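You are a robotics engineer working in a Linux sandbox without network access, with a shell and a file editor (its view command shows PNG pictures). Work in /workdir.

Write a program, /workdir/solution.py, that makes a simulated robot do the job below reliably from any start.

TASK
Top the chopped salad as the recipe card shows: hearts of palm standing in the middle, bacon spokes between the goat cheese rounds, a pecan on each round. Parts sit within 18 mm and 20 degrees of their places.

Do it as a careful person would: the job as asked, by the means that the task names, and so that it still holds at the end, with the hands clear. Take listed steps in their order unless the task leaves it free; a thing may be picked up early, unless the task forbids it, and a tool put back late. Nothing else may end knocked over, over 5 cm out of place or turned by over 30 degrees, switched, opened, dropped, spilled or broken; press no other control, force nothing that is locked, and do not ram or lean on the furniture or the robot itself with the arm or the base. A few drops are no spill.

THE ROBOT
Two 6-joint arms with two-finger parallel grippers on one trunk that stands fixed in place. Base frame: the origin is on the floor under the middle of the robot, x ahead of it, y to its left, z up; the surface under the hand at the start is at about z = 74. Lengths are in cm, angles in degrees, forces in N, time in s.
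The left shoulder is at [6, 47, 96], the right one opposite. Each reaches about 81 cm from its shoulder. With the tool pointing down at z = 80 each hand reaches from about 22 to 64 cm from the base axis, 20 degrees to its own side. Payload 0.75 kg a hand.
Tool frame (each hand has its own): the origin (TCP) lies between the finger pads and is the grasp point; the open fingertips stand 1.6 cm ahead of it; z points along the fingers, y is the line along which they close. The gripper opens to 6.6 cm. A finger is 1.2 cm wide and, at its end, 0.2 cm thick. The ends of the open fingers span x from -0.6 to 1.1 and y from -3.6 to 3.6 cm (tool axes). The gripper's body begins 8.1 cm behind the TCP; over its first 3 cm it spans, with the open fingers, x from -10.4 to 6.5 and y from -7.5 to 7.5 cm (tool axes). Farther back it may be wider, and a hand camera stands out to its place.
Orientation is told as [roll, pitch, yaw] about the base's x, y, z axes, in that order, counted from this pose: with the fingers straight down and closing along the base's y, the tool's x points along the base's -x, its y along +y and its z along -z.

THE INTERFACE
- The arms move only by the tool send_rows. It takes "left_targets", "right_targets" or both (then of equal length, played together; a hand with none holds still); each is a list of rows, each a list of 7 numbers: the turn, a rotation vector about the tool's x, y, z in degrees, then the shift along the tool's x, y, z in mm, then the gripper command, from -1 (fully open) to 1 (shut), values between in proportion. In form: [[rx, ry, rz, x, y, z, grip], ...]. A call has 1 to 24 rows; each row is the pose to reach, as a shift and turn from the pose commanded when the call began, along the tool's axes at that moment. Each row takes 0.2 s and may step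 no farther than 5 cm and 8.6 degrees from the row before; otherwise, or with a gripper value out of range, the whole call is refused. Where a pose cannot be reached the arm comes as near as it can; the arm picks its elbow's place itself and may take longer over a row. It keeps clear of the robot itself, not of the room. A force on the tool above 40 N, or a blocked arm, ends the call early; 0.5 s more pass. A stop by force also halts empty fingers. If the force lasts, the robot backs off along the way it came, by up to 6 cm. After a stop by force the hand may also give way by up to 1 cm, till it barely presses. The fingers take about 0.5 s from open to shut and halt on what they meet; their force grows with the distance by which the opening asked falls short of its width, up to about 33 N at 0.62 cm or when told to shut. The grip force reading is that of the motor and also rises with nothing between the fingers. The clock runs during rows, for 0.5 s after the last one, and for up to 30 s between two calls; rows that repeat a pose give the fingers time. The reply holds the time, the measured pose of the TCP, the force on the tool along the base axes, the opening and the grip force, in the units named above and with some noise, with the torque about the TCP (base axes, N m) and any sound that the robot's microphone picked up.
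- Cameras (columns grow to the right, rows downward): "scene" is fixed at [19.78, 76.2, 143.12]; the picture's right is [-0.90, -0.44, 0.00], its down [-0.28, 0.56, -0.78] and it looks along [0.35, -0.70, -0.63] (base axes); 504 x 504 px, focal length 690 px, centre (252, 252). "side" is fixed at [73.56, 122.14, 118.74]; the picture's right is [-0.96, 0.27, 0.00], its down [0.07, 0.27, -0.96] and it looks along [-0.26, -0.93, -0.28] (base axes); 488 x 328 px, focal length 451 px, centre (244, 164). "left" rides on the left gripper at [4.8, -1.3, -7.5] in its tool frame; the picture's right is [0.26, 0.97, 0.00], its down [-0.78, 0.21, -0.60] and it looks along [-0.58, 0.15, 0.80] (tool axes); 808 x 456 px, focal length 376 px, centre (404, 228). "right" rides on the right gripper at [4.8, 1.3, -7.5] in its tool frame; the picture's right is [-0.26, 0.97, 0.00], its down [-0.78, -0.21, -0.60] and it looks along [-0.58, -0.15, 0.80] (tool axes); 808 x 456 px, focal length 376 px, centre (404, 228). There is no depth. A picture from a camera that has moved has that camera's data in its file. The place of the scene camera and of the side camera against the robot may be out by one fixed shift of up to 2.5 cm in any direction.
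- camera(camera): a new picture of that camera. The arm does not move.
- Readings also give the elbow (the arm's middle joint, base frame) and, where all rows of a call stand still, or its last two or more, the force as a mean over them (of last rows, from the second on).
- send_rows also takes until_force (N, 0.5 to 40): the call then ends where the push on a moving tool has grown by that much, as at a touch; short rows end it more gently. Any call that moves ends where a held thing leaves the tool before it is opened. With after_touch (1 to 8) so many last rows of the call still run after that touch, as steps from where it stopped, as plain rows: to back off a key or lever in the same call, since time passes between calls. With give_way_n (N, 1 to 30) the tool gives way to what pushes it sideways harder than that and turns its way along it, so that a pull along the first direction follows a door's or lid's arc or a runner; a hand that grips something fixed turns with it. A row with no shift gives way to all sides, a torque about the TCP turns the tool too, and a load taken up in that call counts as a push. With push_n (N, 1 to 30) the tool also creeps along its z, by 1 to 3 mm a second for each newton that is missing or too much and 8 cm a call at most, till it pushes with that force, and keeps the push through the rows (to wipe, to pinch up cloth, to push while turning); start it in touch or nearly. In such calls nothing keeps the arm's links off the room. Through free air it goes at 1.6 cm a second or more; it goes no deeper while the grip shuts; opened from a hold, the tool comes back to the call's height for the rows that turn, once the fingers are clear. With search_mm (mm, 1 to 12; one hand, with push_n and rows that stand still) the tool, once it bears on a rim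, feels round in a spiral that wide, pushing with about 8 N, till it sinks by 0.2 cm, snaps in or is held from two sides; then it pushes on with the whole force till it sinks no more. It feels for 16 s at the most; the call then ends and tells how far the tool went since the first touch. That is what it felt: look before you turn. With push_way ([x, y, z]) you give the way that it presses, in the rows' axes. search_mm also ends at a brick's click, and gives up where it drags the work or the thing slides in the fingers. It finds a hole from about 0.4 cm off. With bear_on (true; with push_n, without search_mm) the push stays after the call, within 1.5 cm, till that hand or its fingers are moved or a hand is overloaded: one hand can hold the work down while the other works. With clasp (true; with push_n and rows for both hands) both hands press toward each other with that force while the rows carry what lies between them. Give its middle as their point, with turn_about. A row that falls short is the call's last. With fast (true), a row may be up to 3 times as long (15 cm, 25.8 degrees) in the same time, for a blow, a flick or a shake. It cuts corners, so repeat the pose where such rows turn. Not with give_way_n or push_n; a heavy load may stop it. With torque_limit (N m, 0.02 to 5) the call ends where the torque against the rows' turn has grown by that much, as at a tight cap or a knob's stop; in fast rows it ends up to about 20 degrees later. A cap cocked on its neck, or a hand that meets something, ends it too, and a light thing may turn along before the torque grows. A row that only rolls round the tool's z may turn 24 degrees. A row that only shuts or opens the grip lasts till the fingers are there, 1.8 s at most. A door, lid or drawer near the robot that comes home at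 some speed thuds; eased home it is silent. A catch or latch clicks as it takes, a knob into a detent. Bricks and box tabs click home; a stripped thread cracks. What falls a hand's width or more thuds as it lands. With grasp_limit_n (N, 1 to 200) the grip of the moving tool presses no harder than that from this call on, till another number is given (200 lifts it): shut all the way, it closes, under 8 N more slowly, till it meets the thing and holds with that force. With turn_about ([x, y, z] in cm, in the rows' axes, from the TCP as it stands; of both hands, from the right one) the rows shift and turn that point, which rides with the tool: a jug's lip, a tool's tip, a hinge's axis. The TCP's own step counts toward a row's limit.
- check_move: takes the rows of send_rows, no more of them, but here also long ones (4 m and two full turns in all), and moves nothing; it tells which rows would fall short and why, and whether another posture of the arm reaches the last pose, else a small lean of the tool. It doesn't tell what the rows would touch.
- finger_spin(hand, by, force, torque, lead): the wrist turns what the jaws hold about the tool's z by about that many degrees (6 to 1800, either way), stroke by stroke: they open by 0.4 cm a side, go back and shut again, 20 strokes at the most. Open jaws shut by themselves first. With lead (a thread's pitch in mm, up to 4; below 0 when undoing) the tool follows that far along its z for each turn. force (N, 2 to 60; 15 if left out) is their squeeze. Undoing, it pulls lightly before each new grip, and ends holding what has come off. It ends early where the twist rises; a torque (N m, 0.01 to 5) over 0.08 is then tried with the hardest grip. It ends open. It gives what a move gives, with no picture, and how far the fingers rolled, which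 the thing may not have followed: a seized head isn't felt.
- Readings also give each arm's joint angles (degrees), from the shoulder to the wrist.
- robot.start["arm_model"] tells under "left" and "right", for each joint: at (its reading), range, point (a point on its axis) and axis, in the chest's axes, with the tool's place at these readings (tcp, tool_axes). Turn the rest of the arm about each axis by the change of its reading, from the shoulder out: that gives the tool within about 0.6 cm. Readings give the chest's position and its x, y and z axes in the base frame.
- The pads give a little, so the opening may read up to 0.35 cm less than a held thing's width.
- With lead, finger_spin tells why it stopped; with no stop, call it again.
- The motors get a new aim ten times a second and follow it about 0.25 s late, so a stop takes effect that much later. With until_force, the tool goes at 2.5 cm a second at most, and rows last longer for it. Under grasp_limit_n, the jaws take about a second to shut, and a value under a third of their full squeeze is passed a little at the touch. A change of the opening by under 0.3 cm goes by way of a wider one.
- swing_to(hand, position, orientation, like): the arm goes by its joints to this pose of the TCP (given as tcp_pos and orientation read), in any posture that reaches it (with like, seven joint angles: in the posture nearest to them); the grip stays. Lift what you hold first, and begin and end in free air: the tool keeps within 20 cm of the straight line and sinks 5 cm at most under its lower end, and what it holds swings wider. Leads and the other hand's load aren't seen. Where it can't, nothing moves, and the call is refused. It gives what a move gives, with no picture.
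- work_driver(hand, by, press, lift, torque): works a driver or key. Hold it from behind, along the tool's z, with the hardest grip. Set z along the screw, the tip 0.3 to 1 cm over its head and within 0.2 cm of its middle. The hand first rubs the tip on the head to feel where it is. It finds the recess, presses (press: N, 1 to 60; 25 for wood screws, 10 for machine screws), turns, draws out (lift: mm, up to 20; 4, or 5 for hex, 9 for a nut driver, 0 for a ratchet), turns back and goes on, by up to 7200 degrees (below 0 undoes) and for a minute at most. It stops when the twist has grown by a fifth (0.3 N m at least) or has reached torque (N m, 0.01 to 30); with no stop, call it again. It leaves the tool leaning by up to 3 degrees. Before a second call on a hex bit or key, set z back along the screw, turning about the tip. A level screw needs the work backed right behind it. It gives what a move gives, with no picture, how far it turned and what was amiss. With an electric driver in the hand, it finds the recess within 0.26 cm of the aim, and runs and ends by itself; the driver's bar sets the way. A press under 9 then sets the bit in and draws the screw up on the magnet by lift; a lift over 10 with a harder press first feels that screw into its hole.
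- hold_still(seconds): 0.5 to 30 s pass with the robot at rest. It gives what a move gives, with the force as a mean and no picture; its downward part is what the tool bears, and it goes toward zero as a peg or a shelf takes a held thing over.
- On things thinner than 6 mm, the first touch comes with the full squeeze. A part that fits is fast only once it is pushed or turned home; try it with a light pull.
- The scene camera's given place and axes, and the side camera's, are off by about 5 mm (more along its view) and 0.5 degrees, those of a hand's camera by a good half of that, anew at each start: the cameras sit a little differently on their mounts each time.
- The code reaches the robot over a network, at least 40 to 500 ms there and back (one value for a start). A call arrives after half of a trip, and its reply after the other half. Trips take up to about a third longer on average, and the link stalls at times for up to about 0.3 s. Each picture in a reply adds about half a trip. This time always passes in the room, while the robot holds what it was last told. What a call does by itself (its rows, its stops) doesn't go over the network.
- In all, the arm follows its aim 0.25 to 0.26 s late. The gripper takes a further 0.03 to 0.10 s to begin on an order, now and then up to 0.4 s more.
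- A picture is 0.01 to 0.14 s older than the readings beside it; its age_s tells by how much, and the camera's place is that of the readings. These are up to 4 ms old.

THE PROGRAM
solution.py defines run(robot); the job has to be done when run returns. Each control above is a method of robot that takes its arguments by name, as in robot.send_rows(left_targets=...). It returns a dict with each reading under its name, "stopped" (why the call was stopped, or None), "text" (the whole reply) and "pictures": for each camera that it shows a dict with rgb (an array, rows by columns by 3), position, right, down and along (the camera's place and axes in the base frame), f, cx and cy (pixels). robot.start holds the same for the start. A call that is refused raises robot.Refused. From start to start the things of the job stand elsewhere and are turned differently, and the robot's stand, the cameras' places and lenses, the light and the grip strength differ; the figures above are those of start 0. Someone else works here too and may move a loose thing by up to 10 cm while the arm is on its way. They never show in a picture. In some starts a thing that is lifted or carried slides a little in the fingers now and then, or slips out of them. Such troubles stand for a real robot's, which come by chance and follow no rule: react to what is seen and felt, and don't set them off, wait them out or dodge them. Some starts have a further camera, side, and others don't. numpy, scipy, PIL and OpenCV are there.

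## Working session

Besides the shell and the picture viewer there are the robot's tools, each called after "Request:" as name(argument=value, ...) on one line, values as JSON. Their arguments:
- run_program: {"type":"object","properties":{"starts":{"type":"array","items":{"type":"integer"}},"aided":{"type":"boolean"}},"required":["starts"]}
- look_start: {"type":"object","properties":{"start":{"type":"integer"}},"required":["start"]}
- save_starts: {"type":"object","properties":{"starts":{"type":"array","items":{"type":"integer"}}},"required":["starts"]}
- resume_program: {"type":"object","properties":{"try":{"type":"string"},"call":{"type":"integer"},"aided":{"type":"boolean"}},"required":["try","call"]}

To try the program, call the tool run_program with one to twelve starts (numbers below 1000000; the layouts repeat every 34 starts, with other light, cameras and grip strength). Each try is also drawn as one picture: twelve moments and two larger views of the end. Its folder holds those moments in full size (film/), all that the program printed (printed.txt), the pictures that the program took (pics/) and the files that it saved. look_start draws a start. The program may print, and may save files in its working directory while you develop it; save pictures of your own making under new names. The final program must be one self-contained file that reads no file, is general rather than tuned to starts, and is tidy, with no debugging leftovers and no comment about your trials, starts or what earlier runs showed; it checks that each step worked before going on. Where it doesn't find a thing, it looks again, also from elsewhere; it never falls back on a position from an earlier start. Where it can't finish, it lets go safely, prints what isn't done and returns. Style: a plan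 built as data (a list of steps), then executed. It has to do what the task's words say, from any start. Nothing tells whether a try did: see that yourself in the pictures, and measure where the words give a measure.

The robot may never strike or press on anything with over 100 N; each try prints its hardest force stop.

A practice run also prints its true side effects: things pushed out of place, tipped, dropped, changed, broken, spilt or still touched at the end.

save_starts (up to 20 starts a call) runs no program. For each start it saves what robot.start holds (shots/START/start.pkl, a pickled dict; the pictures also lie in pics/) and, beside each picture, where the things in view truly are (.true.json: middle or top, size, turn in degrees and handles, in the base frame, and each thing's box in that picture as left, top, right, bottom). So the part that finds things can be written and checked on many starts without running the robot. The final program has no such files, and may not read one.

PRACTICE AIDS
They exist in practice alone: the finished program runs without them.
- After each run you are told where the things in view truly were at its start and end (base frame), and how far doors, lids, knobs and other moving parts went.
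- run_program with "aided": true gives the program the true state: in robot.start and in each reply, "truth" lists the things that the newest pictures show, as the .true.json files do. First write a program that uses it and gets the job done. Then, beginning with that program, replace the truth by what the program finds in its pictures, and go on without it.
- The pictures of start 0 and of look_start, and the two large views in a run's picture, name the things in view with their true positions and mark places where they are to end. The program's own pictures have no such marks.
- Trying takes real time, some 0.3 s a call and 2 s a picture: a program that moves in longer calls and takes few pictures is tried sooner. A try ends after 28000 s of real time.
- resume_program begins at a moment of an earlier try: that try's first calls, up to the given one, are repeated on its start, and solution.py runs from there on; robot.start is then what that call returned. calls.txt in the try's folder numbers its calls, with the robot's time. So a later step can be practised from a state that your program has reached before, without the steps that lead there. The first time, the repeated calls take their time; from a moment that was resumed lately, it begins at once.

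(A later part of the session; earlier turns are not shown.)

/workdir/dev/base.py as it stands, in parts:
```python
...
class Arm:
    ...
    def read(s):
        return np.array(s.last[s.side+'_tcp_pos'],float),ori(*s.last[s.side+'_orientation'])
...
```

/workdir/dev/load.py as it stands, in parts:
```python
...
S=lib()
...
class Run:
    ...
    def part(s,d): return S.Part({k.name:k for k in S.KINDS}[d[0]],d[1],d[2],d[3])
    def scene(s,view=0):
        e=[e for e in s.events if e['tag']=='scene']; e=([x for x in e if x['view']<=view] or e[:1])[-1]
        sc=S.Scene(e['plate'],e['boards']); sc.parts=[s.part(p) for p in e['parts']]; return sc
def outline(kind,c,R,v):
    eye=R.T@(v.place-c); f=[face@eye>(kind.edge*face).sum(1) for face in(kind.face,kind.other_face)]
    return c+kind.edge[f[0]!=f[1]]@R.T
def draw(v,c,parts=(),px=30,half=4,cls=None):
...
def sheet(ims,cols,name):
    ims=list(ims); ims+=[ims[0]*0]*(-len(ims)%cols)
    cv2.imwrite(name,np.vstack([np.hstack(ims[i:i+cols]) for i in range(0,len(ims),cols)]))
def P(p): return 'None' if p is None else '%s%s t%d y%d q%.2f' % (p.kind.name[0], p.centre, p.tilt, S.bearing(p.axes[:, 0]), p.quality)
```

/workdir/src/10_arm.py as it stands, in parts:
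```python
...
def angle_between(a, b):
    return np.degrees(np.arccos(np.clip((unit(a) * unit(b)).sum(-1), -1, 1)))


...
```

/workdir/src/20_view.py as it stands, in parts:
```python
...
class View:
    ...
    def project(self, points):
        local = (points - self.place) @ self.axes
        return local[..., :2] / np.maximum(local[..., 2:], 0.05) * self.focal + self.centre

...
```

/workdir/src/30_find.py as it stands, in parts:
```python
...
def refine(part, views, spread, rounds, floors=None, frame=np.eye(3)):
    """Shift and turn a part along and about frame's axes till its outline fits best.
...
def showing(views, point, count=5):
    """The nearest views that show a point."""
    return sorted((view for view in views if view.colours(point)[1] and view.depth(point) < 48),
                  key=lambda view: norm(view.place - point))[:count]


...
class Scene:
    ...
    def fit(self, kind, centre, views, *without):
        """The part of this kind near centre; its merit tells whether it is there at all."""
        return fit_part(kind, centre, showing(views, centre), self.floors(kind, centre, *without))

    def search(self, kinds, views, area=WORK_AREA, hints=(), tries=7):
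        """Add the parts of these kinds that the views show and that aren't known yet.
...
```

```bash
cd /workdir/dev; cat > b1.py <<'E'
from load import *
r=Run('013_start5')
ev=[e for e in r.events if e['tag']=='confirm' and e['part'] is None][:3]
ims=[]
for e in ev[:2]:
    v=r[e['view']]; p=r.part(e['prior'])
    print(v.call,v.tip,S.angle_between(v.tool[:,2],-S.UP),v.project(p.centre))
    im=v.rgb[:,:,::-1].copy()
    for q in v.project(outline(p.kind,p.centre,p.axes,v)): cv2.circle(im,tuple(int(z) for z in q),1,(0,0,255),-1)
    ims.append(im)
    seen=S.refine(p,[v],[0.4,0.4,0.1,0,0,5],8); print(P(seen)); sc=r.scene(); print(P(sc.fit(p.kind,p.centre,[v],p)))
sheet(ims,1,'/tmp/a.png')
E
OMP_NUM_THREADS=1 python3 b1.py
```

```text
86 [51.19 -1.43 79.19] 54.339009830915415 [389.82 161.46]
h[57.75 -3.71 78.34] t0 y124 q0.47
h[57.8  -3.73 78.27] t89 y-8 q0.62
115 [33.17  8.29 81.52] 21.130348101119704 [416.6  114.95]
h[33.04  9.73 75.13] t0 y0 q0.38
h[33.05  9.7  74.8 ] t0 y-40 q0.41
```

View /tmp/a.png

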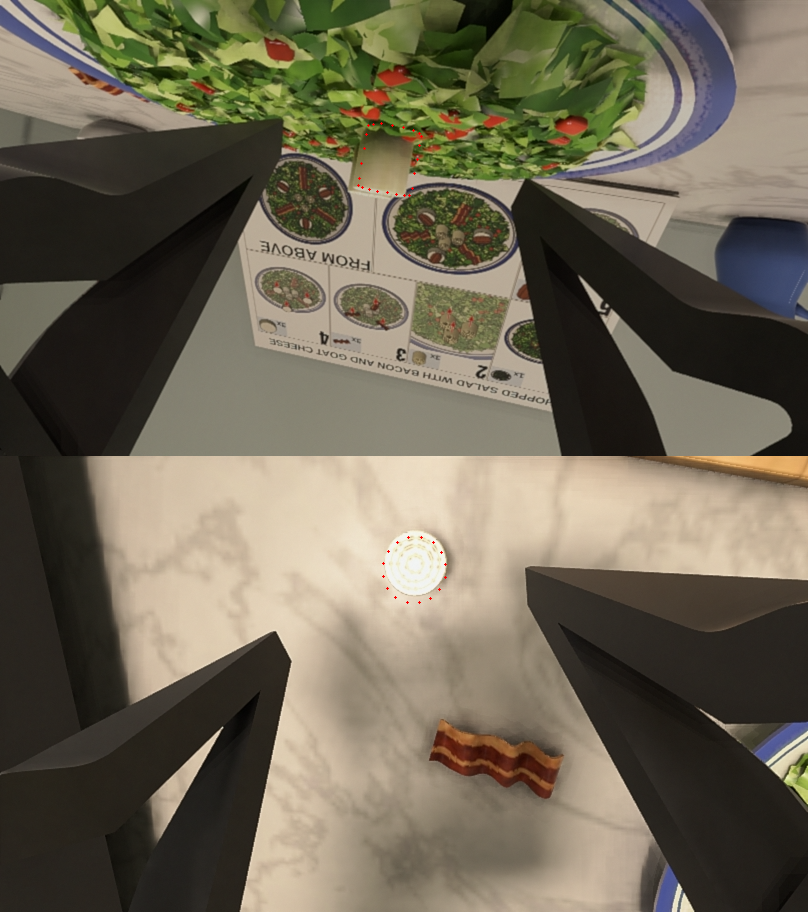

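```bash
cd /workdir; for s in 0 3 5 7 8 12; do tail -1 runs/013_start$s/trace.txt; done; grep -n "left the tool" -B6 -A8 runs/013_start12/trace.txt | cut -c1-200 | head -70
```

```text
 983.8 END cpu 117 pictures 115 calls 475
1032.1 END cpu 144 pictures 122 calls 506
1515.2 END cpu 144 pictures 181 calls 697
 949.2 END cpu 78 pictures 113 calls 422
1436.4 END cpu 196 pictures 183 calls 609
2097.5 END cpu 332 pictures 285 calls 951
152- 723.0   confirm p[33.12 -8.91 74.45] t0 y89 q1.00  TRUE[32.5 -9.  74.5] t0 y91
153- 723.0   placed p[33.12 -8.91 74.45] t0 y89 q1.00 err [0.12 0.09 0.  ]  TRUE[32.5 -9.  74.5] t0 y91
154- 723.0 PICK call 363 left cost 2.2 p[33.12 -8.91 74.45] t0 y89 q1.00 => p[63.63  4.69 78.85] t0 y0 q0.00
155- 732.7   confirm p[33.17 -8.96 74.45] t0 y89 q1.00  TRUE[32.5 -9.  74.5] t0 y91
156- 741.1   ease [33.17 -8.96 74.46] lean37 slack 9.3 short [ 0.09 -0.06  0.23] calls 7 aim-pose [ 0.06 -0.04  0.48] F [2.1, -3.2, -3.2]
157- 744.0   picked True w 1.96
158: 749.3    !call 377 stopped in row 16 (left hand): the held thing left the tool; the commanded pose is now the measured one [2.6, -1.5, -0.6] w 0.79 ['heard: thud', 'stopped in row 16 (left hand):
159- 757.4 AGAIN p[33.17 -8.96 74.45] t0 y89 q1.00 [63.35  4.2  75.  ]
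160- 769.8   search [3, 3, 3, 2]
161- 769.8 SURVEY
162- 865.0   search [3, 3, 0, 0]
163- 865.0   search [3, 3, 3, 3]
164- 865.0 plate [57.   4.6 76.8] 0 
165-       g[53.88 10.22 77.42] t0 y-4 q0.82
166-       g[53.69 -1.16 77.45] t0 y-16 q0.69
--
197- 977.6   confirm p[32.9  -8.84 74.45] t0 y90 q0.99  TRUE[32.2 -8.9 74.5] t0 y90
198- 977.6   placed p[32.9  -8.84 74.45] t0 y90 q0.99 err [-0.1   0.16 -0.  ]  TRUE[32.2 -8.9 74.5] t0 y90
199- 977.6 PICK call 476 left cost 2.3 p[32.9  -8.84 74.45] t0 y90 q0.99 => p[63.62  4.63 78.85] t0 y0 q0.00
200- 987.8   confirm p[32.91 -8.88 74.45] t0 y90 q1.00  TRUE[32.2 -8.9 74.5] t0 y90
201- 992.6   ease [32.91 -8.88 74.45] lean37 slack 9.6 short [ 0.02  0.06 -0.07] calls 3 aim-pose [-0.04 -0.22 -0.45] F [-2.1, 4.5, 2.1]
202- 995.4   picked True w 1.98
203:1006.3    !call 487 stopped in row 20 (left hand): the held thing left the tool; the commanded pose is now the measured one [6.4, -6.1, -0.5] w 0.74 ['stopped in row 20 (left hand): the held thing
204-1008.9 AGAIN p[32.91 -8.88 74.45] t0 y90 q1.00 [63.32  4.29 75.  ]
205-1021.4   search [3, 3, 3, 2]
206-1021.4 SURVEY
207-1117.9   search [3, 3, 0, 0]
208-1117.9   search [3, 3, 3, 2]
209-1158.3   search [3, 3, 3, 3]
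210-1158.3 plate [57.   4.7 76.8] 0 
211-       g[53.62 -1.19 77.41] t0 y-37 q0.84
```

```bash
cd /workdir; head -c 1500 runs/013_start0/calls.txt; echo; cat runs/013_start0/printed.txt | head -20; ls -la --time-style=full-iso runs/013_start*/log.pkl
```

```text
1 2.9 s send_rows
2 7.6 s send_rows
3 8.6 s send_rows
4 8.8 s camera
5 12.5 s send_rows
6 12.7 s camera
7 15.7 s send_rows
8 15.9 s camera
9 18.4 s send_rows
10 18.6 s camera
11 21.7 s send_rows
12 21.9 s camera
13 24.9 s send_rows
14 25.1 s camera
15 28.5 s send_rows
16 28.7 s camera
17 31.4 s send_rows
18 31.6 s camera
19 34.9 s send_rows
20 35.1 s camera
21 37.8 s send_rows
22 38.0 s camera
23 42.9 s send_rows
24 44.0 s send_rows
25 48.9 s send_rows
26 49.8 s send_rows
27 50.0 s camera
28 53.7 s send_rows
29 53.9 s camera
30 57.0 s send_rows
31 57.2 s camera
32 59.7 s send_rows
33 59.9 s camera
34 63.0 s send_rows
35 63.1 s camera
36 66.0 s send_rows
37 66.2 s camera
38 69.7 s send_rows
39 70.0 s camera
40 72.6 s send_rows
41 72.8 s camera
42 76.1 s send_rows
43 76.3 s camera
44 79.0 s send_rows
45 79.2 s camera
46 113.0 s send_rows
47 114.1 s send_rows
48 118.2 s send_rows
49 118.4 s camera
50 123.1 s send_rows
51 123.3 s camera
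52 128.0 s send_rows
53 128.2 s camera
54 132.0 s send_rows
55 132.2 s camera
56 133.9 s send_rows
57 136.0 s send_rows
58 137.3 s send_rows
59 138.6 s send_rows
60 141.9 s send_rows
61 143.4 s send_rows
62 147.0 s send_rows
63 147.2 s camera
64 152.1 s send_rows
65 156.8 s send_rows
66 158.9 s send_rows
67 160.2 s send_rows
68 162.6 s send_rows
69 164.1 s send_rows
70 165.6 s send_rows
71 167.5 s send_rows
72 168.6 s send_rows
73 168.8 s camera
74 172.3 s send_rows
75 172.5 s camera
76 174.8 s send_rows
77 176.7 s send_rows
78 178.0 s send_rows
7
The salad is topped.
-rw-r--r-- 1 agent agent 4220189 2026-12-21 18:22:14.256107950 +0000 runs/013_start0/log.pkl
-rw-r--r-- 1 agent agent 5059068 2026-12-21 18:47:32.808167400 +0000 runs/013_start12/log.pkl
-rw-r--r-- 1 agent agent 4270711 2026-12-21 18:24:24.320113042 +0000 runs/013_start3/log.pkl
-rw-r--r-- 1 agent agent 4575055 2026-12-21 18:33:21.968134090 +0000 runs/013_start5/log.pkl
-rw-r--r-- 1 agent agent 4158056 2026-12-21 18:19:21.532101188 +0000 runs/013_start7/log.pkl
-rw-r--r-- 1 agent agent 4511984 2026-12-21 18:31:17.912129234 +0000 runs/013_start8/log.pkl
```

```bash
cd /workdir; cat > dev/b2.py <<'E'
import re,sys
for name in sys.argv[2:]:
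    L=open('/workdir/runs/%s/trace.txt'%name).read().split('\n'); cur=None
    for l in L+['0 PICK']:
        if 'PICK' in l:
            if cur and cur['k'] in sys.argv[1] and 'e' in cur: print(name[4:].replace('start',''),' '.join(re.sub(r' +',' ',str(v)) for v in cur.values()))
            m=re.search(r'call (\d+) (\w)\w+ cost (\S+) (\w)\[(.*?)\] t(\d+)',l)
            cur=m and dict(c=m[1],a=m[2],k=m[4],p='('+','.join('%.0f'%float(x) for x in m[5].split())+')t'+m[6])
        elif cur:
            m=re.search(r'ease .*(lean\d+) slack (\S+) short \[(.*?)\].*F \[(.*?)\]',l)
            if m and 'e' not in cur: cur['e']='%s s%s dz%.2f Fz%s'%(m[1],m[2],float(m[3].split()[2]),m[4].split(',')[2])
            m=re.search(r'picked (\w)\w+ w (\S+)',l)
            if m: cur['r']=m[1]+' w'+m[2]
            m=re.search(r'hold .* w (\S+) shift \[(.*?)\] turn \[(.*?)\]',l)
            if m: cur['h']='w%s sh(%s) pitch%.0f'%(m[1],','.join('%.1f'%float(x) for x in m[2].split()),float(m[3].split()[1]))
            if 'left the tool' in l: cur['x']='SLIP'
E
python3 dev/b2.py p 013_start{0,3,5,7,8,12}
```

```text
0 396 l p (45,-15,75)t0 lean45 s1.6 dz-0.02 Fz 2.5 T w3.44 w3.44 sh(0.3,0.0,0.1) pitch-5
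0 414 r p (46,-23,75)t0 lean22 s19.4 dz-0.04 Fz 5.2 T w1.99 w1.99 sh(0.1,-0.0,0.2) pitch-1
0 434 r p (46,-31,75)t0 lean0 s16.8 dz0.00 Fz 4.0 T w3.47 w3.36 sh(-0.3,-0.0,0.2) pitch4
0 450 l p (33,-0,74)t0 lean7 s6.9 dz0.03 Fz 2.3 T w1.96 w1.96 sh(0.3,-0.0,0.0) pitch5
3 330 r p (46,-16,75)t0 lean0 s9.0 dz0.07 Fz 3.4 T w1.96 w1.96 sh(0.2,-0.0,0.2) pitch28
3 404 r p (46,-24,76)t0 lean0 s13.4 dz0.23 Fz 0.6 T w2.03 w2.02 sh(-0.1,-0.0,-0.1) pitch6
3 426 l p (33,-9,74)t0 lean45 s4.6 dz-0.11 Fz 1.9 T w1.99 w1.99 sh(-0.1,0.1,0.2) pitch-2
3 447 r p (46,-17,76)t0 lean29 s18.3 dz0.04 Fz 2.5 T w1.95 w1.95 sh(-0.1,-0.0,0.4) pitch1
3 464 r p (48,-31,75)t0 lean0 s15.4 dz0.04 Fz 1.3 T w3.44 w3.44 sh(0.1,-0.0,0.3) pitch2
3 480 l p (33,-9,74)t0 lean14 s3.0 dz-0.07 Fz 0.3 T w1.98 w1.98 sh(-0.1,0.1,0.1) pitch3
7 260 r p (50,-39,75)t0 lean37 s10.8 dz-0.12 Fz 1.2 T w1.99 w1.99 sh(0.3,0.0,0.3) pitch-16
7 279 r p (49,-32,75)t0 lean7 s12.3 dz0.04 Fz 2.3 T w2.0 w1.97 sh(0.3,0.0,0.5) pitch25
7 305 r p (51,-20,75)t61 lean16 s4.2 dz0.09 Fz -0.6 F w6.58
7 323 r p (51,-20,75)t52 lean15 s4.6 dz0.19 Fz -0.7 T w3.42 w3.42 sh(0.0,0.0,-0.0) pitch0
8 291 r p (46,-26,75)t0 lean37 s4.6 dz-0.20 Fz 0.9 F w6.58
8 310 r p (46,-36,75)t0 lean37 s13.6 dz-0.09 Fz 1.2 T w3.43 w3.43 sh(-0.1,-0.0,0.0) pitch-1
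8 338 r p (46,-17,75)t34 lean19 s16.2 dz0.17 Fz -0.3 T w1.98 w1.98 sh(-0.1,-0.1,0.2) pitch8
8 366 r p (45,-26,75)t0 lean14 s19.0 dz-0.03 Fz 2.1 T w2.0 w2.0 sh(0.1,-0.1,0.0) pitch4
8 448 l p (54,7,79)t0 lean22 s3.5 dz0.05 Fz 1.5 T w2.0 w2.0 sh(0.1,-0.0,0.2) pitch1
12 342 r p (47,-15,75)t0 lean0 s8.6 dz0.12 Fz 3.3 T w3.44 w3.44 sh(-0.1,-0.0,0.2) pitch4
12 363 l p (33,-9,74)t0 lean37 s9.3 dz0.23 Fz -3.2 T w1.96 SLIP
12 441 l p (41,-1,74)t0 lean45 s1.2 dz-0.18 Fz -0.1 F w6.55
12 458 r p (47,-30,75)t0 lean0 s15.8 dz-0.11 Fz 1.3 T w3.46 w3.46 sh(0.1,-0.1,0.2) pitch4
12 476 l p (33,-9,74)t0 lean37 s9.6 dz-0.07 Fz 2.1 T w1.98 SLIP
12 554 r p (47,-22,75)t0 lean0 s12.7 dz0.13 Fz 2.3 T w2.0 w2.0 sh(0.2,-0.0,0.2) pitch2
12 572 l p (33,-9,74)t0 lean45 s9.5 dz0.05 Fz 2.5 F w3.92
12 589 l p (34,-10,74)t0 lean45 s9.3 dz-0.01 Fz 1.7 F w3.91
12 606 l p (35,-11,74)t0 lean37 s7.9 dz-0.04 Fz 2.6 F w3.89
12 623 l p (35,-12,74)t0 lean37 s7.6 dz0.01 Fz 2.9 F w3.91
12 640 l p (36,-13,74)t0 lean37 s6.5 dz0.35 Fz 0.0 T w1.98 w1.98 sh(0.0,-0.0,0.0) pitch0
12 682 r p (43,0,74)t0 lean29 s10.9 dz-0.02 Fz 1.3 T w1.99 w1.99 sh(0.1,-0.0,0.1) pitch-1
```

```bash
cd /workdir; python3 dev/b2.py bg 013_start{0,3,5,7,8,12}
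```

```text
0 121 r b (52,-29,75)t0 lean0 s10.7 dz-0.01 Fz 3.2 T w2.11 w2.11 sh(0.2,-0.1,-0.1) pitch4
0 141 l b (33,-9,74)t0 lean37 s3.5 dz0.02 Fz -0.3 T w2.14 w2.14 sh(-0.0,0.0,-0.3) pitch-4
0 163 r b (58,-40,74)t0 lean0 s7.4 dz-0.07 Fz 1.2 T w2.13 w2.13 sh(0.1,-0.1,-0.1) pitch1
0 184 l b (33,-0,74)t0 lean7 s7.4 dz0.05 Fz 1.9 T w2.12 w2.12 sh(0.1,-0.0,0.1) pitch-5
0 257 l b (33,1,75)t0 lean7 s7.6 dz0.00 Fz 1.0 T w2.13 w2.13 sh(0.1,-0.1,0.3) pitch1
0 281 r b (50,-12,75)t0 lean0 s3.7 dz-0.12 Fz 3.1 T w2.14 w2.14 sh(0.1,-0.1,-0.1) pitch-4
0 298 l b (33,-0,74)t0 lean7 s7.0 dz0.03 Fz 2.4 T w2.14 w2.14 sh(-0.1,-0.0,0.0) pitch0
0 326 l g (58,30,76)t0 lean29 s4.8 dz-0.01 Fz 1.4 T w3.72 w3.72 sh(0.1,0.0,0.3) pitch-2
0 345 l g (62,44,76)t0 lean29 s5.2 dz-0.10 Fz 0.9 T w3.68 w3.68 sh(-0.3,-0.1,0.3) pitch-9
0 366 l g (60,37,76)t0 lean0 s4.9 dz0.01 Fz 1.5 T w3.68 w3.69 sh(0.0,0.1,0.3) pitch-2
3 113 r b (56,-43,74)t0 lean0 s9.9 dz-0.03 Fz 0.9 T w2.12 w2.12 sh(0.2,0.0,0.1) pitch3
3 135 l b (33,-9,74)t0 lean45 s5.0 dz0.08 Fz 1.6 T w2.13 w2.13 sh(-0.1,0.1,-0.1) pitch-7
3 171 r b (59,-15,75)t0 lean22 s0.5 dz-0.71 Fz -0.7 F w6.59
3 184 r b (59,-15,76)t0 lean22 s0.3 dz-0.06 Fz 1.8 T w2.13 w2.13 sh(0.3,-0.0,0.1) pitch0
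3 202 l b (33,-0,75)t0 lean0 s5.4 dz-0.04 Fz 1.0 T w2.11 w2.11 sh(-0.1,-0.0,-0.0) pitch2
3 223 r b (68,-13,75)t0 lean45 s0.4 dz0.13 Fz 1.1 T w2.13 w2.12 sh(-0.2,-0.1,0.0) pitch4
3 261 l g (50,45,75)t20 lean29 s9.7 dz-0.01 Fz 0.1 T w3.66 w3.67 sh(0.2,0.1,-0.0) pitch-1
3 280 l g (44,26,76)t0 lean29 s5.6 dz0.09 Fz 3.2 T w3.69 w3.69 sh(-0.1,0.1,0.1) pitch12
3 303 l g (48,37,76)t0 lean7 s17.7 dz0.07 Fz 1.5 T w3.7 w3.7 sh(-0.2,0.1,0.2) pitch-12
5 237 r b (64,-24,75)t0 lean45 s7.3 dz-0.06 Fz 2.6 T w2.12 w2.12 sh(-0.3,-0.0,0.1) pitch-3
5 253 r b (37,1,74)t0 lean0 s2.9 dz0.10 Fz 2.0 T w2.11 w2.11 sh(0.2,-0.0,0.0) pitch-3
5 274 r b (55,-53,74)t0 lean22 s4.2 dz-0.03 Fz 1.6 T w2.14 w2.14 sh(-0.1,-0.0,-0.0) pitch2
5 301 l g (48,24,76)t0 lean0 s11.5 dz0.19 Fz 0.1 T w3.68 w3.68 sh(-0.0,0.0,0.1) pitch-25
5 327 r g (33,9,75)t0 lean45 s5.4 dz-6.32 Fz 4.1 F w5.64
5 342 r g (33,9,75)t0 lean45 s3.4 dz-6.20 Fz 3.9 F w5.62
5 358 r g (33,9,75)t0 lean45 s4.0 dz-6.26 Fz 4.0 F w5.61
5 374 r g (33,9,75)t0 lean45 s2.9 dz-6.23 Fz 4.1 F w5.58
5 390 r g (33,9,75)t0 lean45 s4.0 dz-6.23 Fz 4.6 F w5.6
5 406 r g (33,9,75)t0 lean45 s6.1 dz-6.23 Fz 3.3 F w5.64
5 422 r g (33,9,75)t0 lean45 s2.6 dz-6.20 Fz 5.1 F w5.61
5 438 r g (33,9,75)t0 lean45 s4.5 dz-6.15 Fz 4.3 F w5.65
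5 454 r g (33,9,75)t0 lean45 s3.3 dz-6.24 Fz 4.3 F w5.61
5 470 r g (33,9,75)t0 lean45 s2.9 dz-6.21 Fz 4.3 F w5.6
5 486 r g (33,9,75)t0 lean45 s4.1 dz-6.23 Fz 4.0 F w5.61
5 502 r g (33,9,75)t0 lean45 s3.9 dz-6.23 Fz 4.2 F w5.57
5 518 r g (33,9,75)t0 lean45 s3.5 dz-6.19 Fz 3.6 F w5.59
5 534 r g (33,9,75)t0 lean45 s6.1 dz-6.26 Fz 3.1 F w5.6
5 550 r g (33,9,75)t0 lean45 s2.9 dz-6.20 Fz 3.8 F w5.56
5 566 r g (33,9,75)t0 lean45 s3.6 dz-6.27 Fz 4.4 F w5.63
5 582 r g (33,9,75)t0 lean45 s3.9 dz-6.22 Fz 3.1 F w5.6
5 598 r g (33,9,75)t0 lean45 s3.4 dz-6.23 Fz 3.2 F w5.61
5 614 r g (33,9,75)t0 lean45 s4.1 dz-6.22 Fz 5.0 F w5.65
5 630 r g (33,9,75)t0 lean45 s3.2 dz-6.18 Fz 3.6 F w5.6
5 646 r g (33,9,75)t0 lean45 s3.3 dz-6.22 Fz 5.5 F w5.58
5 662 r g (33,9,75)t0 lean45 s4.3 dz-6.21 Fz 3.8 F w5.59
5 678 r g (33,9,75)t0 lean45 s5.0 dz-6.19 Fz 3.1 F w5.6
7 125 r b (59,-24,75)t0 lean7 s4.3 dz0.08 Fz 3.5 T w2.12 w2.12 sh(0.3,-0.1,0.1) pitch8
7 144 l b (32,-8,74)t0 lean14 s3.3 dz0.00 Fz 0.7 T w2.16 w2.16 sh(0.1,-0.0,0.2) pitch-2
7 169 r b (59,-44,75)t0 lean22 s15.0 dz-0.12 Fz 1.2 T w2.1 w2.1 sh(0.1,-0.1,0.5) pitch10
7 191 l g (53,28,76)t0 lean37 s4.6 dz0.05 Fz 0.8 T w3.67 w3.67 sh(-0.3,0.0,-0.1) pitch-5
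7 210 l g (51,34,76)t0 lean22 s21.6 dz0.04 Fz 2.7 T w3.67 w3.67 sh(-0.2,0.0,0.3) pitch6
7 234 l g (47,42,76)t0 lean7 s20.0 dz0.02 Fz 2.2 T w3.66 w3.66 sh(-0.3,0.1,0.3) pitch-5
8 107 r b (40,-49,74)t0 lean45 s16.1 dz-0.08 Fz -3.1 T w2.14 w2.14 sh(-0.1,-0.1,-0.0) pitch-2
8 130 r b (27,-18,74)t0 lean0 s23.6 dz-0.10 Fz 1.4 T w2.13 w2.13 sh(0.1,-0.0,0.1) pitch1
8 148 r b (67,-19,75)t0 lean32 s0.1 dz0.04 Fz -0.9 F w6.62
8 162 r b (67,-19,74)t0 lean32 s1.0 dz-0.05 Fz -1.5 F w6.56
8 176 r b (67,-19,74)t0 lean37 s0.6 dz0.04 Fz 7.4 T w2.14 w2.14 sh(-0.1,-0.0,0.0) pitch-3
8 195 l b (33,-0,74)t0 lean7 s7.6 dz0.02 Fz 1.6 T w2.14 w2.14 sh(0.3,-0.0,0.4) pitch7
8 223 l g (54,26,76)t0 lean37 s17.3 dz0.12 Fz 0.9 T w3.66 w3.66 sh(0.4,-0.0,-0.1) pitch1
8 244 l g (52,32,76)t0 lean14 s17.7 dz0.03 Fz 4.6 T w3.73 w3.67 sh(0.2,0.1,0.3) pitch2
8 269 l g (49,41,76)t0 lean22 s19.4 dz-0.05 Fz 2.9 T w3.75 w3.75 sh(-0.0,0.0,0.3) pitch8
8 470 r b (53,-6,77)t29 lean21 s3.5 dz-0.86 Fz 3.3 F w6.59
12 125 r b (31,-26,75)t0 lean0 s26.9 dz0.16 Fz -2.2 T w2.13 w2.13 sh(-0.1,0.0,0.0) pitch-2
12 146 l b (33,-9,74)t0 lean37 s9.5 dz0.02 Fz 2.6 T w2.1 w2.1 sh(-0.2,0.0,0.4) pitch-7
12 168 r b (39,-23,74)t0 lean0 s19.4 dz-0.00 Fz 2.1 F w6.62
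12 184 r b (33,-22,75)t0 lean0 s24.0 dz0.13 Fz 0.7 T w2.12 w2.12 sh(-0.0,0.0,0.0) pitch-2
12 205 l b (33,0,74)t0 lean7 s3.2 dz0.04 Fz 1.7 T w2.15 w2.15 sh(0.2,-0.1,0.3) pitch-2
12 229 r b (73,-27,75)t12 lean43 s0.7 dz-0.94 Fz -2.5 F w6.61
12 243 r b (73,-27,75)t0 lean45 s0.6 dz-0.32 Fz 1.5 T w2.15 w2.15 sh(-0.1,0.0,0.2) pitch-0
12 271 l g (58,23,76)t0 lean37 s15.0 dz-0.12 Fz 2.6 T w3.71 w3.71 sh(-0.3,-0.0,0.2) pitch-6
12 291 l g (55,32,76)t0 lean29 s18.6 dz0.08 Fz 3.4 T w3.73 w3.73 sh(-0.3,-0.0,0.1) pitch9
12 315 l g (57,43,76)t0 lean7 s10.1 dz0.02 Fz 1.1 T w3.68 w3.68 sh(-0.2,0.1,-0.5) pitch-10
```

```bash
cd /workdir; awk '$1>690 || /^       [a-z]\[/' runs/013_start7/trace.txt | tail -42 | cut -c1-330 | sed 's/  */ /g'
```

```text
 b[ 59.34 -44.19 75.59] t0 y172 q0.98
 b[ 59.33 -24.4 75.43] t0 y-133 q0.96
 b[31.82 -8. 74.38] t0 y69 q0.91
 p[ 49.63 -38.78 75.43] t0 y88 q0.99
 p[ 49.24 -32.36 75.34] t0 y-14 q0.99
 p[ 50.8 -20.35 75.02] t49 y-2 q0.98
 694.1 AGAIN p[ 50.63 -19.85 75.09] t61 y-8 q0.98 [ 50.63 -19.85 75.09]
 707.3 search [3, 3, 3, 3]
 707.3 -> p[ 50.82 -20.34 74.93] t52 y-9 q1.00 TRUE[ 50.2 -20.5 75. ] t50 y171
 707.3 picked False w 6.58
 707.3 PICK call 323 right cost 1.7 p[ 50.82 -20.34 74.93] t52 y-9 q1.00 => p[47.89 6.92 78.85] t0 y118 q0.00
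 718.0 confirm p[ 50.82 -20.34 74.93] t52 y-9 q1.00 TRUE[ 50.2 -20.5 75. ] t50 y171
 728.8 ease [ 50.82 -20.34 75.04] lean15 slack 4.6 short [0.18 0.11 0.19] calls 7 aim-pose [0.32 0.06 0.75] F [-2.5, -1.2, -0.7]
 731.9 picked True w 3.42
 746.7 hold w 3.42 shift [ 0.01 0. -0. ] turn [-0.01 0.07 0.03]
 757.3 ease [47.88 6.92 79.42] lean37 slack 2.8 short [0.04 0.03 0.3 ] calls 7 aim-pose [-0.14 0.21 0.8 ] F [1.4, 1.7, 0.4]
 762.6 confirm p[47.82 7.07 78.85] t0 y118 q0.96 TRUE[47.1 6.8 78.9] t0 y119
 762.6 placed p[47.82 7.07 78.85] t0 y118 q0.96 err [-0.07 0.15 -0. ] TRUE[47.1 6.8 78.9] t0 y119
 762.6 REVIEW
 777.1 AGAIN g[57.99 0.77 77.39] t0 y-22 q0.70 [57.99 0.77 77.39]
 790.4 search [3, 3, 3, 3]
 790.4 -> g[ 53.9 -10.18 78.07] t89 y7 q0.50 TRUE[47.1 -5.2 77.6] t0 y-42
 790.4 g[47.73 -4.99 77.46] t0 y-16 q0.72 ; g[48.1 6.9 77.28] t0 y-21 q0.55 ; h[50.19 3.32 77.96] t0 y-6 q0.58 ; h[53.48 0.89 78.02] t0 y5 q0.61 ; b[54.59 6.46 77.25] t15 y55 q0.89 ; p[57.85 1.12 78.63] t0 y-5 q0.86 ; p[47.72 -4.55 78.75] t0 y63 q0.98 ; h[49.87 -1.1 78.04] t0 y-14 q0.64 ; b[54.27 -4.6 77.23] t0 y-56 q0.
 790.4 SURVEY
 910.6 search [3, 3, 0, 0]
 910.6 search [3, 3, 3, 3]
 910.6 plate [51. 1.1 76.8] -1 
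 g[47.9 6.79 77.54] t0 y-7 q0.62
 g[47.71 -4.83 77.4 ] t0 y-17 q0.60
 h[49.95 3.49 78.08] t0 y-36 q0.63
 h[49.76 -0.88 78.04] t0 y-23 q0.60
 h[53.3 1.09 77.99] t0 y-14 q0.59
 g[57.89 0.78 77.57] t0 y0 q0.46
 b[54.38 6.73 77.2 ] t0 y56 q0.92
 b[44.15 1.49 77.2 ] t0 y-176 q0.91
 b[54.18 -4.35 77.07] t0 y-56 q0.90
 p[47.69 -4.35 78.72] t0 y64 q0.99
 p[47.59 7.21 78.71] t0 y117 q0.99
 p[57.51 1.3 78.71] t0 y-1 q0.92
 910.6 REVIEW
 939.2 g[47.86 6.86 77.38] t0 y-22 q0.66 ; g[47.72 -4.81 77.35] t0 y-32 q0.54 ; h[49.94 3.47 78. ] t0 y-22 q0.65 ; h[49.77 -0.88 77.92] t0 y-27 q0.63 ; h[53.3 1.09 77.94] t0 y-36 q0.60 ; g[57.89 0.89 77.75] t15 y0 q0.64 ; b[54.34 6.67 77.14] t0 y55 q0.94 ; b[44.07 1.49 77. ] t0 y-178 q0.94 ; b[54.23 -4.39 77. ] t10 y-5
 949.2 END cpu 78 pictures 113 calls 422
```

```bash
cd /workdir; grep -h " ; " runs/013_start*/trace.txt | sed 's/\[[^]]*\]//g; s/ y-*[0-9]*//g; s/  */ /g' | cut -c1-200
```

```text
 257.6 h t0 q0.69 ; h t0 q0.66 ; h t0 q0.66
 681.2 h t0 q0.68 ; h t0 q0.64 ; h t0 q0.66 ; b t0 q0.93 ; b t0 q0.94 ; b t0 q0.94
 793.7 g t0 q0.82 ; g t0 q0.75 ; g t0 q0.72 ; h t0 q0.65 ; h t0 q0.67 ; h t0 q0.65 ; b t0 q0.95 ; b t0 q0.96 ; b t0 q0.96
 975.2 g t0 q0.56 ; g t0 q0.61 ; g t0 q0.59 ; h t0 q0.66 ; h t0 q0.66 ; h t0 q0.67 ; b t0 q0.96 ; b t0 q0.96 ; p t0 q1.00 ; p t0 q1.00 ; b t0 q0.95 ; p t0 q0.99
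 256.0 h t0 q0.63 ; h t0 q0.66 ; h t0 q0.71
 552.2 h t0 q0.61 ; b t0 q0.86 ; h t0 q0.62 ; h t0 q0.68 ; b t0 q0.95 ; b t0 q0.90
 677.9 g t0 q0.81 ; g t0 q0.70 ; h t0 q0.60 ; b t0 q0.88 ; h t0 q0.64 ; h t0 q0.65 ; b t0 q0.93 ; b t0 q0.94 ; g t0 q0.80
 228.2 h t0 q0.61 ; h t0 q0.70 ; h t0 q0.65
 542.1 h t0 q0.60 ; h t0 q0.71 ; h t0 q0.63 ; b t0 q0.93 ; b t0 q0.86 ; b t0 q0.91
 676.3 g t0 q0.83 ; h t0 q0.60 ; h t0 q0.65 ; h t0 q0.66 ; b t0 q0.94 ; b t0 q0.87 ; b t0 q0.90 ; g t0 q0.69 ; g t0 q0.80
1023.4 g t0 q0.58 ; g t0 q0.75 ; g t13 q0.60 ; h t0 q0.65 ; h t0 q0.66 ; h t0 q0.61 ; b t0 q0.94 ; b t0 q0.94 ; b t15 q0.90 ; p t0 q1.00 ; p t0 q1.00 ; p t0 q0.95
 517.4 h t0 q0.59 ; h t0 q0.66 ; h t0 q0.63
 626.2 h t0 q0.60 ; b t0 q0.89 ; b t0 q0.92 ; b t0 q0.91 ; h t0 q0.64 ; h t0 q0.62
 270.9 h t0 q0.70 ; h t0 q0.60 ; h t0 q0.64
 431.9 h t0 q0.65 ; h t0 q0.60 ; b t0 q0.87 ; h t0 q0.59 ; b t0 q0.91 ; b t0 q0.90
 573.5 g t0 q0.74 ; g t0 q0.70 ; g t0 q0.80 ; h t0 q0.66 ; h t0 q0.61 ; b t0 q0.95 ; h t0 q0.63 ; b t11 q0.94 ; b t0 q0.94
 790.4 g t0 q0.72 ; g t0 q0.55 ; h t0 q0.58 ; h t0 q0.61 ; b t15 q0.89 ; p t0 q0.86 ; p t0 q0.98 ; h t0 q0.64 ; b t0 q0.90 ; b t0 q0.91 ; p t0 q1.00 ; g t89 q0.50
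 939.2 g t0 q0.66 ; g t0 q0.54 ; h t0 q0.65 ; h t0 q0.63 ; h t0 q0.60 ; g t15 q0.64 ; b t0 q0.94 ; b t0 q0.94 ; b t10 q0.93 ; p t0 q1.00 ; p t0 q0.99 ; p t0 q0.94
 238.9 h t0 q0.65 ; h t0 q0.63 ; h t0 q0.65
 512.6 h t0 q0.68 ; h t0 q0.63 ; h t0 q0.67 ; b t0 q0.85 ; b t0 q0.83 ; b t0 q0.89
 649.2 g t0 q0.74 ; g t0 q0.75 ; h t0 q0.66 ; h t0 q0.60 ; h t0 q0.63 ; b t0 q0.88 ; b t0 q0.79 ; b t0 q0.92 ; g t0 q0.83
 888.0 g t29 q0.60 ; h t0 q0.62 ; h t0 q0.61 ; h t9 q0.71 ; b t0 q0.92 ; b t0 q0.94 ; p t0 q0.90 ; b t0 q0.89 ; g t0 q0.65 ; p t16 q0.96 ; p t0 q0.99 ; g t0 q0.66
1060.5 g t0 q0.53 ; g t0 q0.62 ; g t0 q0.60 ; h t0 q0.68 ; h t0 q0.64 ; h t0 q0.60 ; b t29 q0.84 ; b t0 q0.86 ; p t0 q0.98 ; b t0 q0.93 ; p t0 q1.00 ; p t0 q0.94
1125.8 g t31 q0.56 ; g t0 q0.61 ; g t0 q0.55 ; h t0 q0.61 ; h t9 q0.72 ; h t0 q0.61 ; b t0 q0.92 ; p t0 q0.88 ; b t0 q0.89 ; p t0 q0.99 ; p t0 q0.92 ; b t0 q0.93
1269.1 g t0 q0.63 ; g t0 q0.53 ; h t0 q0.61 ; h t0 q0.62 ; g t30 q0.53 ; h t0 q0.59 ; b t0 q0.93 ; b t0 q0.88 ; b t0 q0.91 ; p t0 q0.98 ; p t0 q0.89 ; p t15 q0.95
1426.2 g t0 q0.58 ; h t0 q0.65 ; g t0 q0.63 ; g t0 q0.59 ; h t0 q0.66 ; h t0 q0.61 ; b t9 q0.84 ; b t0 q0.94 ; b t0 q0.89 ; p t0 q0.98 ; p t0 q1.00 ; p t0 q0.93
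```

```bash
cd /workdir/dev; cat > b3.py <<'E'
from load import *
ims=[]
for name,n,c in (('013_start7',3,(57.9,0.8,77.5)),('013_start8',3,None)):
    r=Run(name); ev=[e for e in r.events if e['tag']=='review']
    e=ev[n]; parts=[r.part(p) for p in e['parts']]
    if c is None:
        g=max([p for p in parts if p.kind is S.CHEESE],key=lambda p:p.tilt); c=g.centre
    c=np.array(c)
    last=[x for x in r.events if x['tag']=='placed' and x['view']<=e['view']][-1]['view']
    print(name,e['view'],last)
    for i in range(last+1,last+4):
        ims.append(draw(r[i],c,[p for p in parts if S.norm(p.centre-c)<3],px=30,half=4.5))
sheet(ims,3,'/tmp/a.png')
E
OMP_NUM_THREADS=1 python3 b3.py
```

```text
013_start7 86 80
013_start8 94 88
```

View /tmp/a.png

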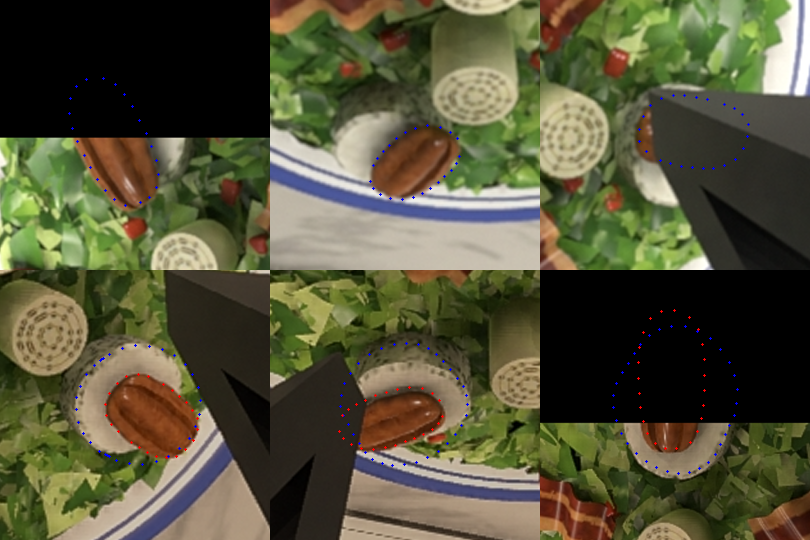

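```bash
cd /workdir/dev; cat > b4.py <<'E'
from load import *
r=Run('013_start12')
c=np.array([56.6,-5.8,76.2]); idx=range(r.n-46,r.n)
print([ (t['centre'],t['tilt'],t['yaw']) for i in (r.n-1,r.n-2,r.n-5) for t in (r[i].truth or []) if t['name'][0]=='c' and S.norm(np.array(t['centre'])-c)<3])
vs=S.showing([r[i] for i in idx],c,8)
print([(v.index,int(S.norm(v.place-c))) for v in vs])
sheet([draw(v,c,[],px=25,half=4.5) for v in vs],4,'/tmp/a.png')
E
OMP_NUM_THREADS=1 python3 b4.py; grep -n "left the tool" ../runs/013_start12/trace.txt | cut -c1-100; tail -32 ../runs/013_start12/trace.txt | grep -v "^      " | cut -c1-170
```

```text
[([56.1, -5.8, 76.2], 113, 168.0), ([56.1, -5.8, 76.2], 113, 168.0), ([56.1, -5.8, 76.2], 113, 168.0)]
[(257, 22), (283, 22), (284, 24), (282, 24), (258, 24), (256, 24), (281, 30), (255, 30)]
158: 749.3    !call 377 stopped in row 16 (left hand): the held thing left the tool; the commanded p
203:1006.3    !call 487 stopped in row 20 (left hand): the held thing left the tool; the commanded p
1939.1 plate [57.   4.7 76.8] 0 
1939.1 SURVEY
2044.2   search [3, 3, 0, 0]
2044.2   search [3, 3, 3, 2]
2083.6   search [3, 3, 3, 3]
2083.6 plate [57.   4.7 76.8] 0 
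2083.6 SURVEY
2097.5 END cpu 332 pictures 285 calls 951
```

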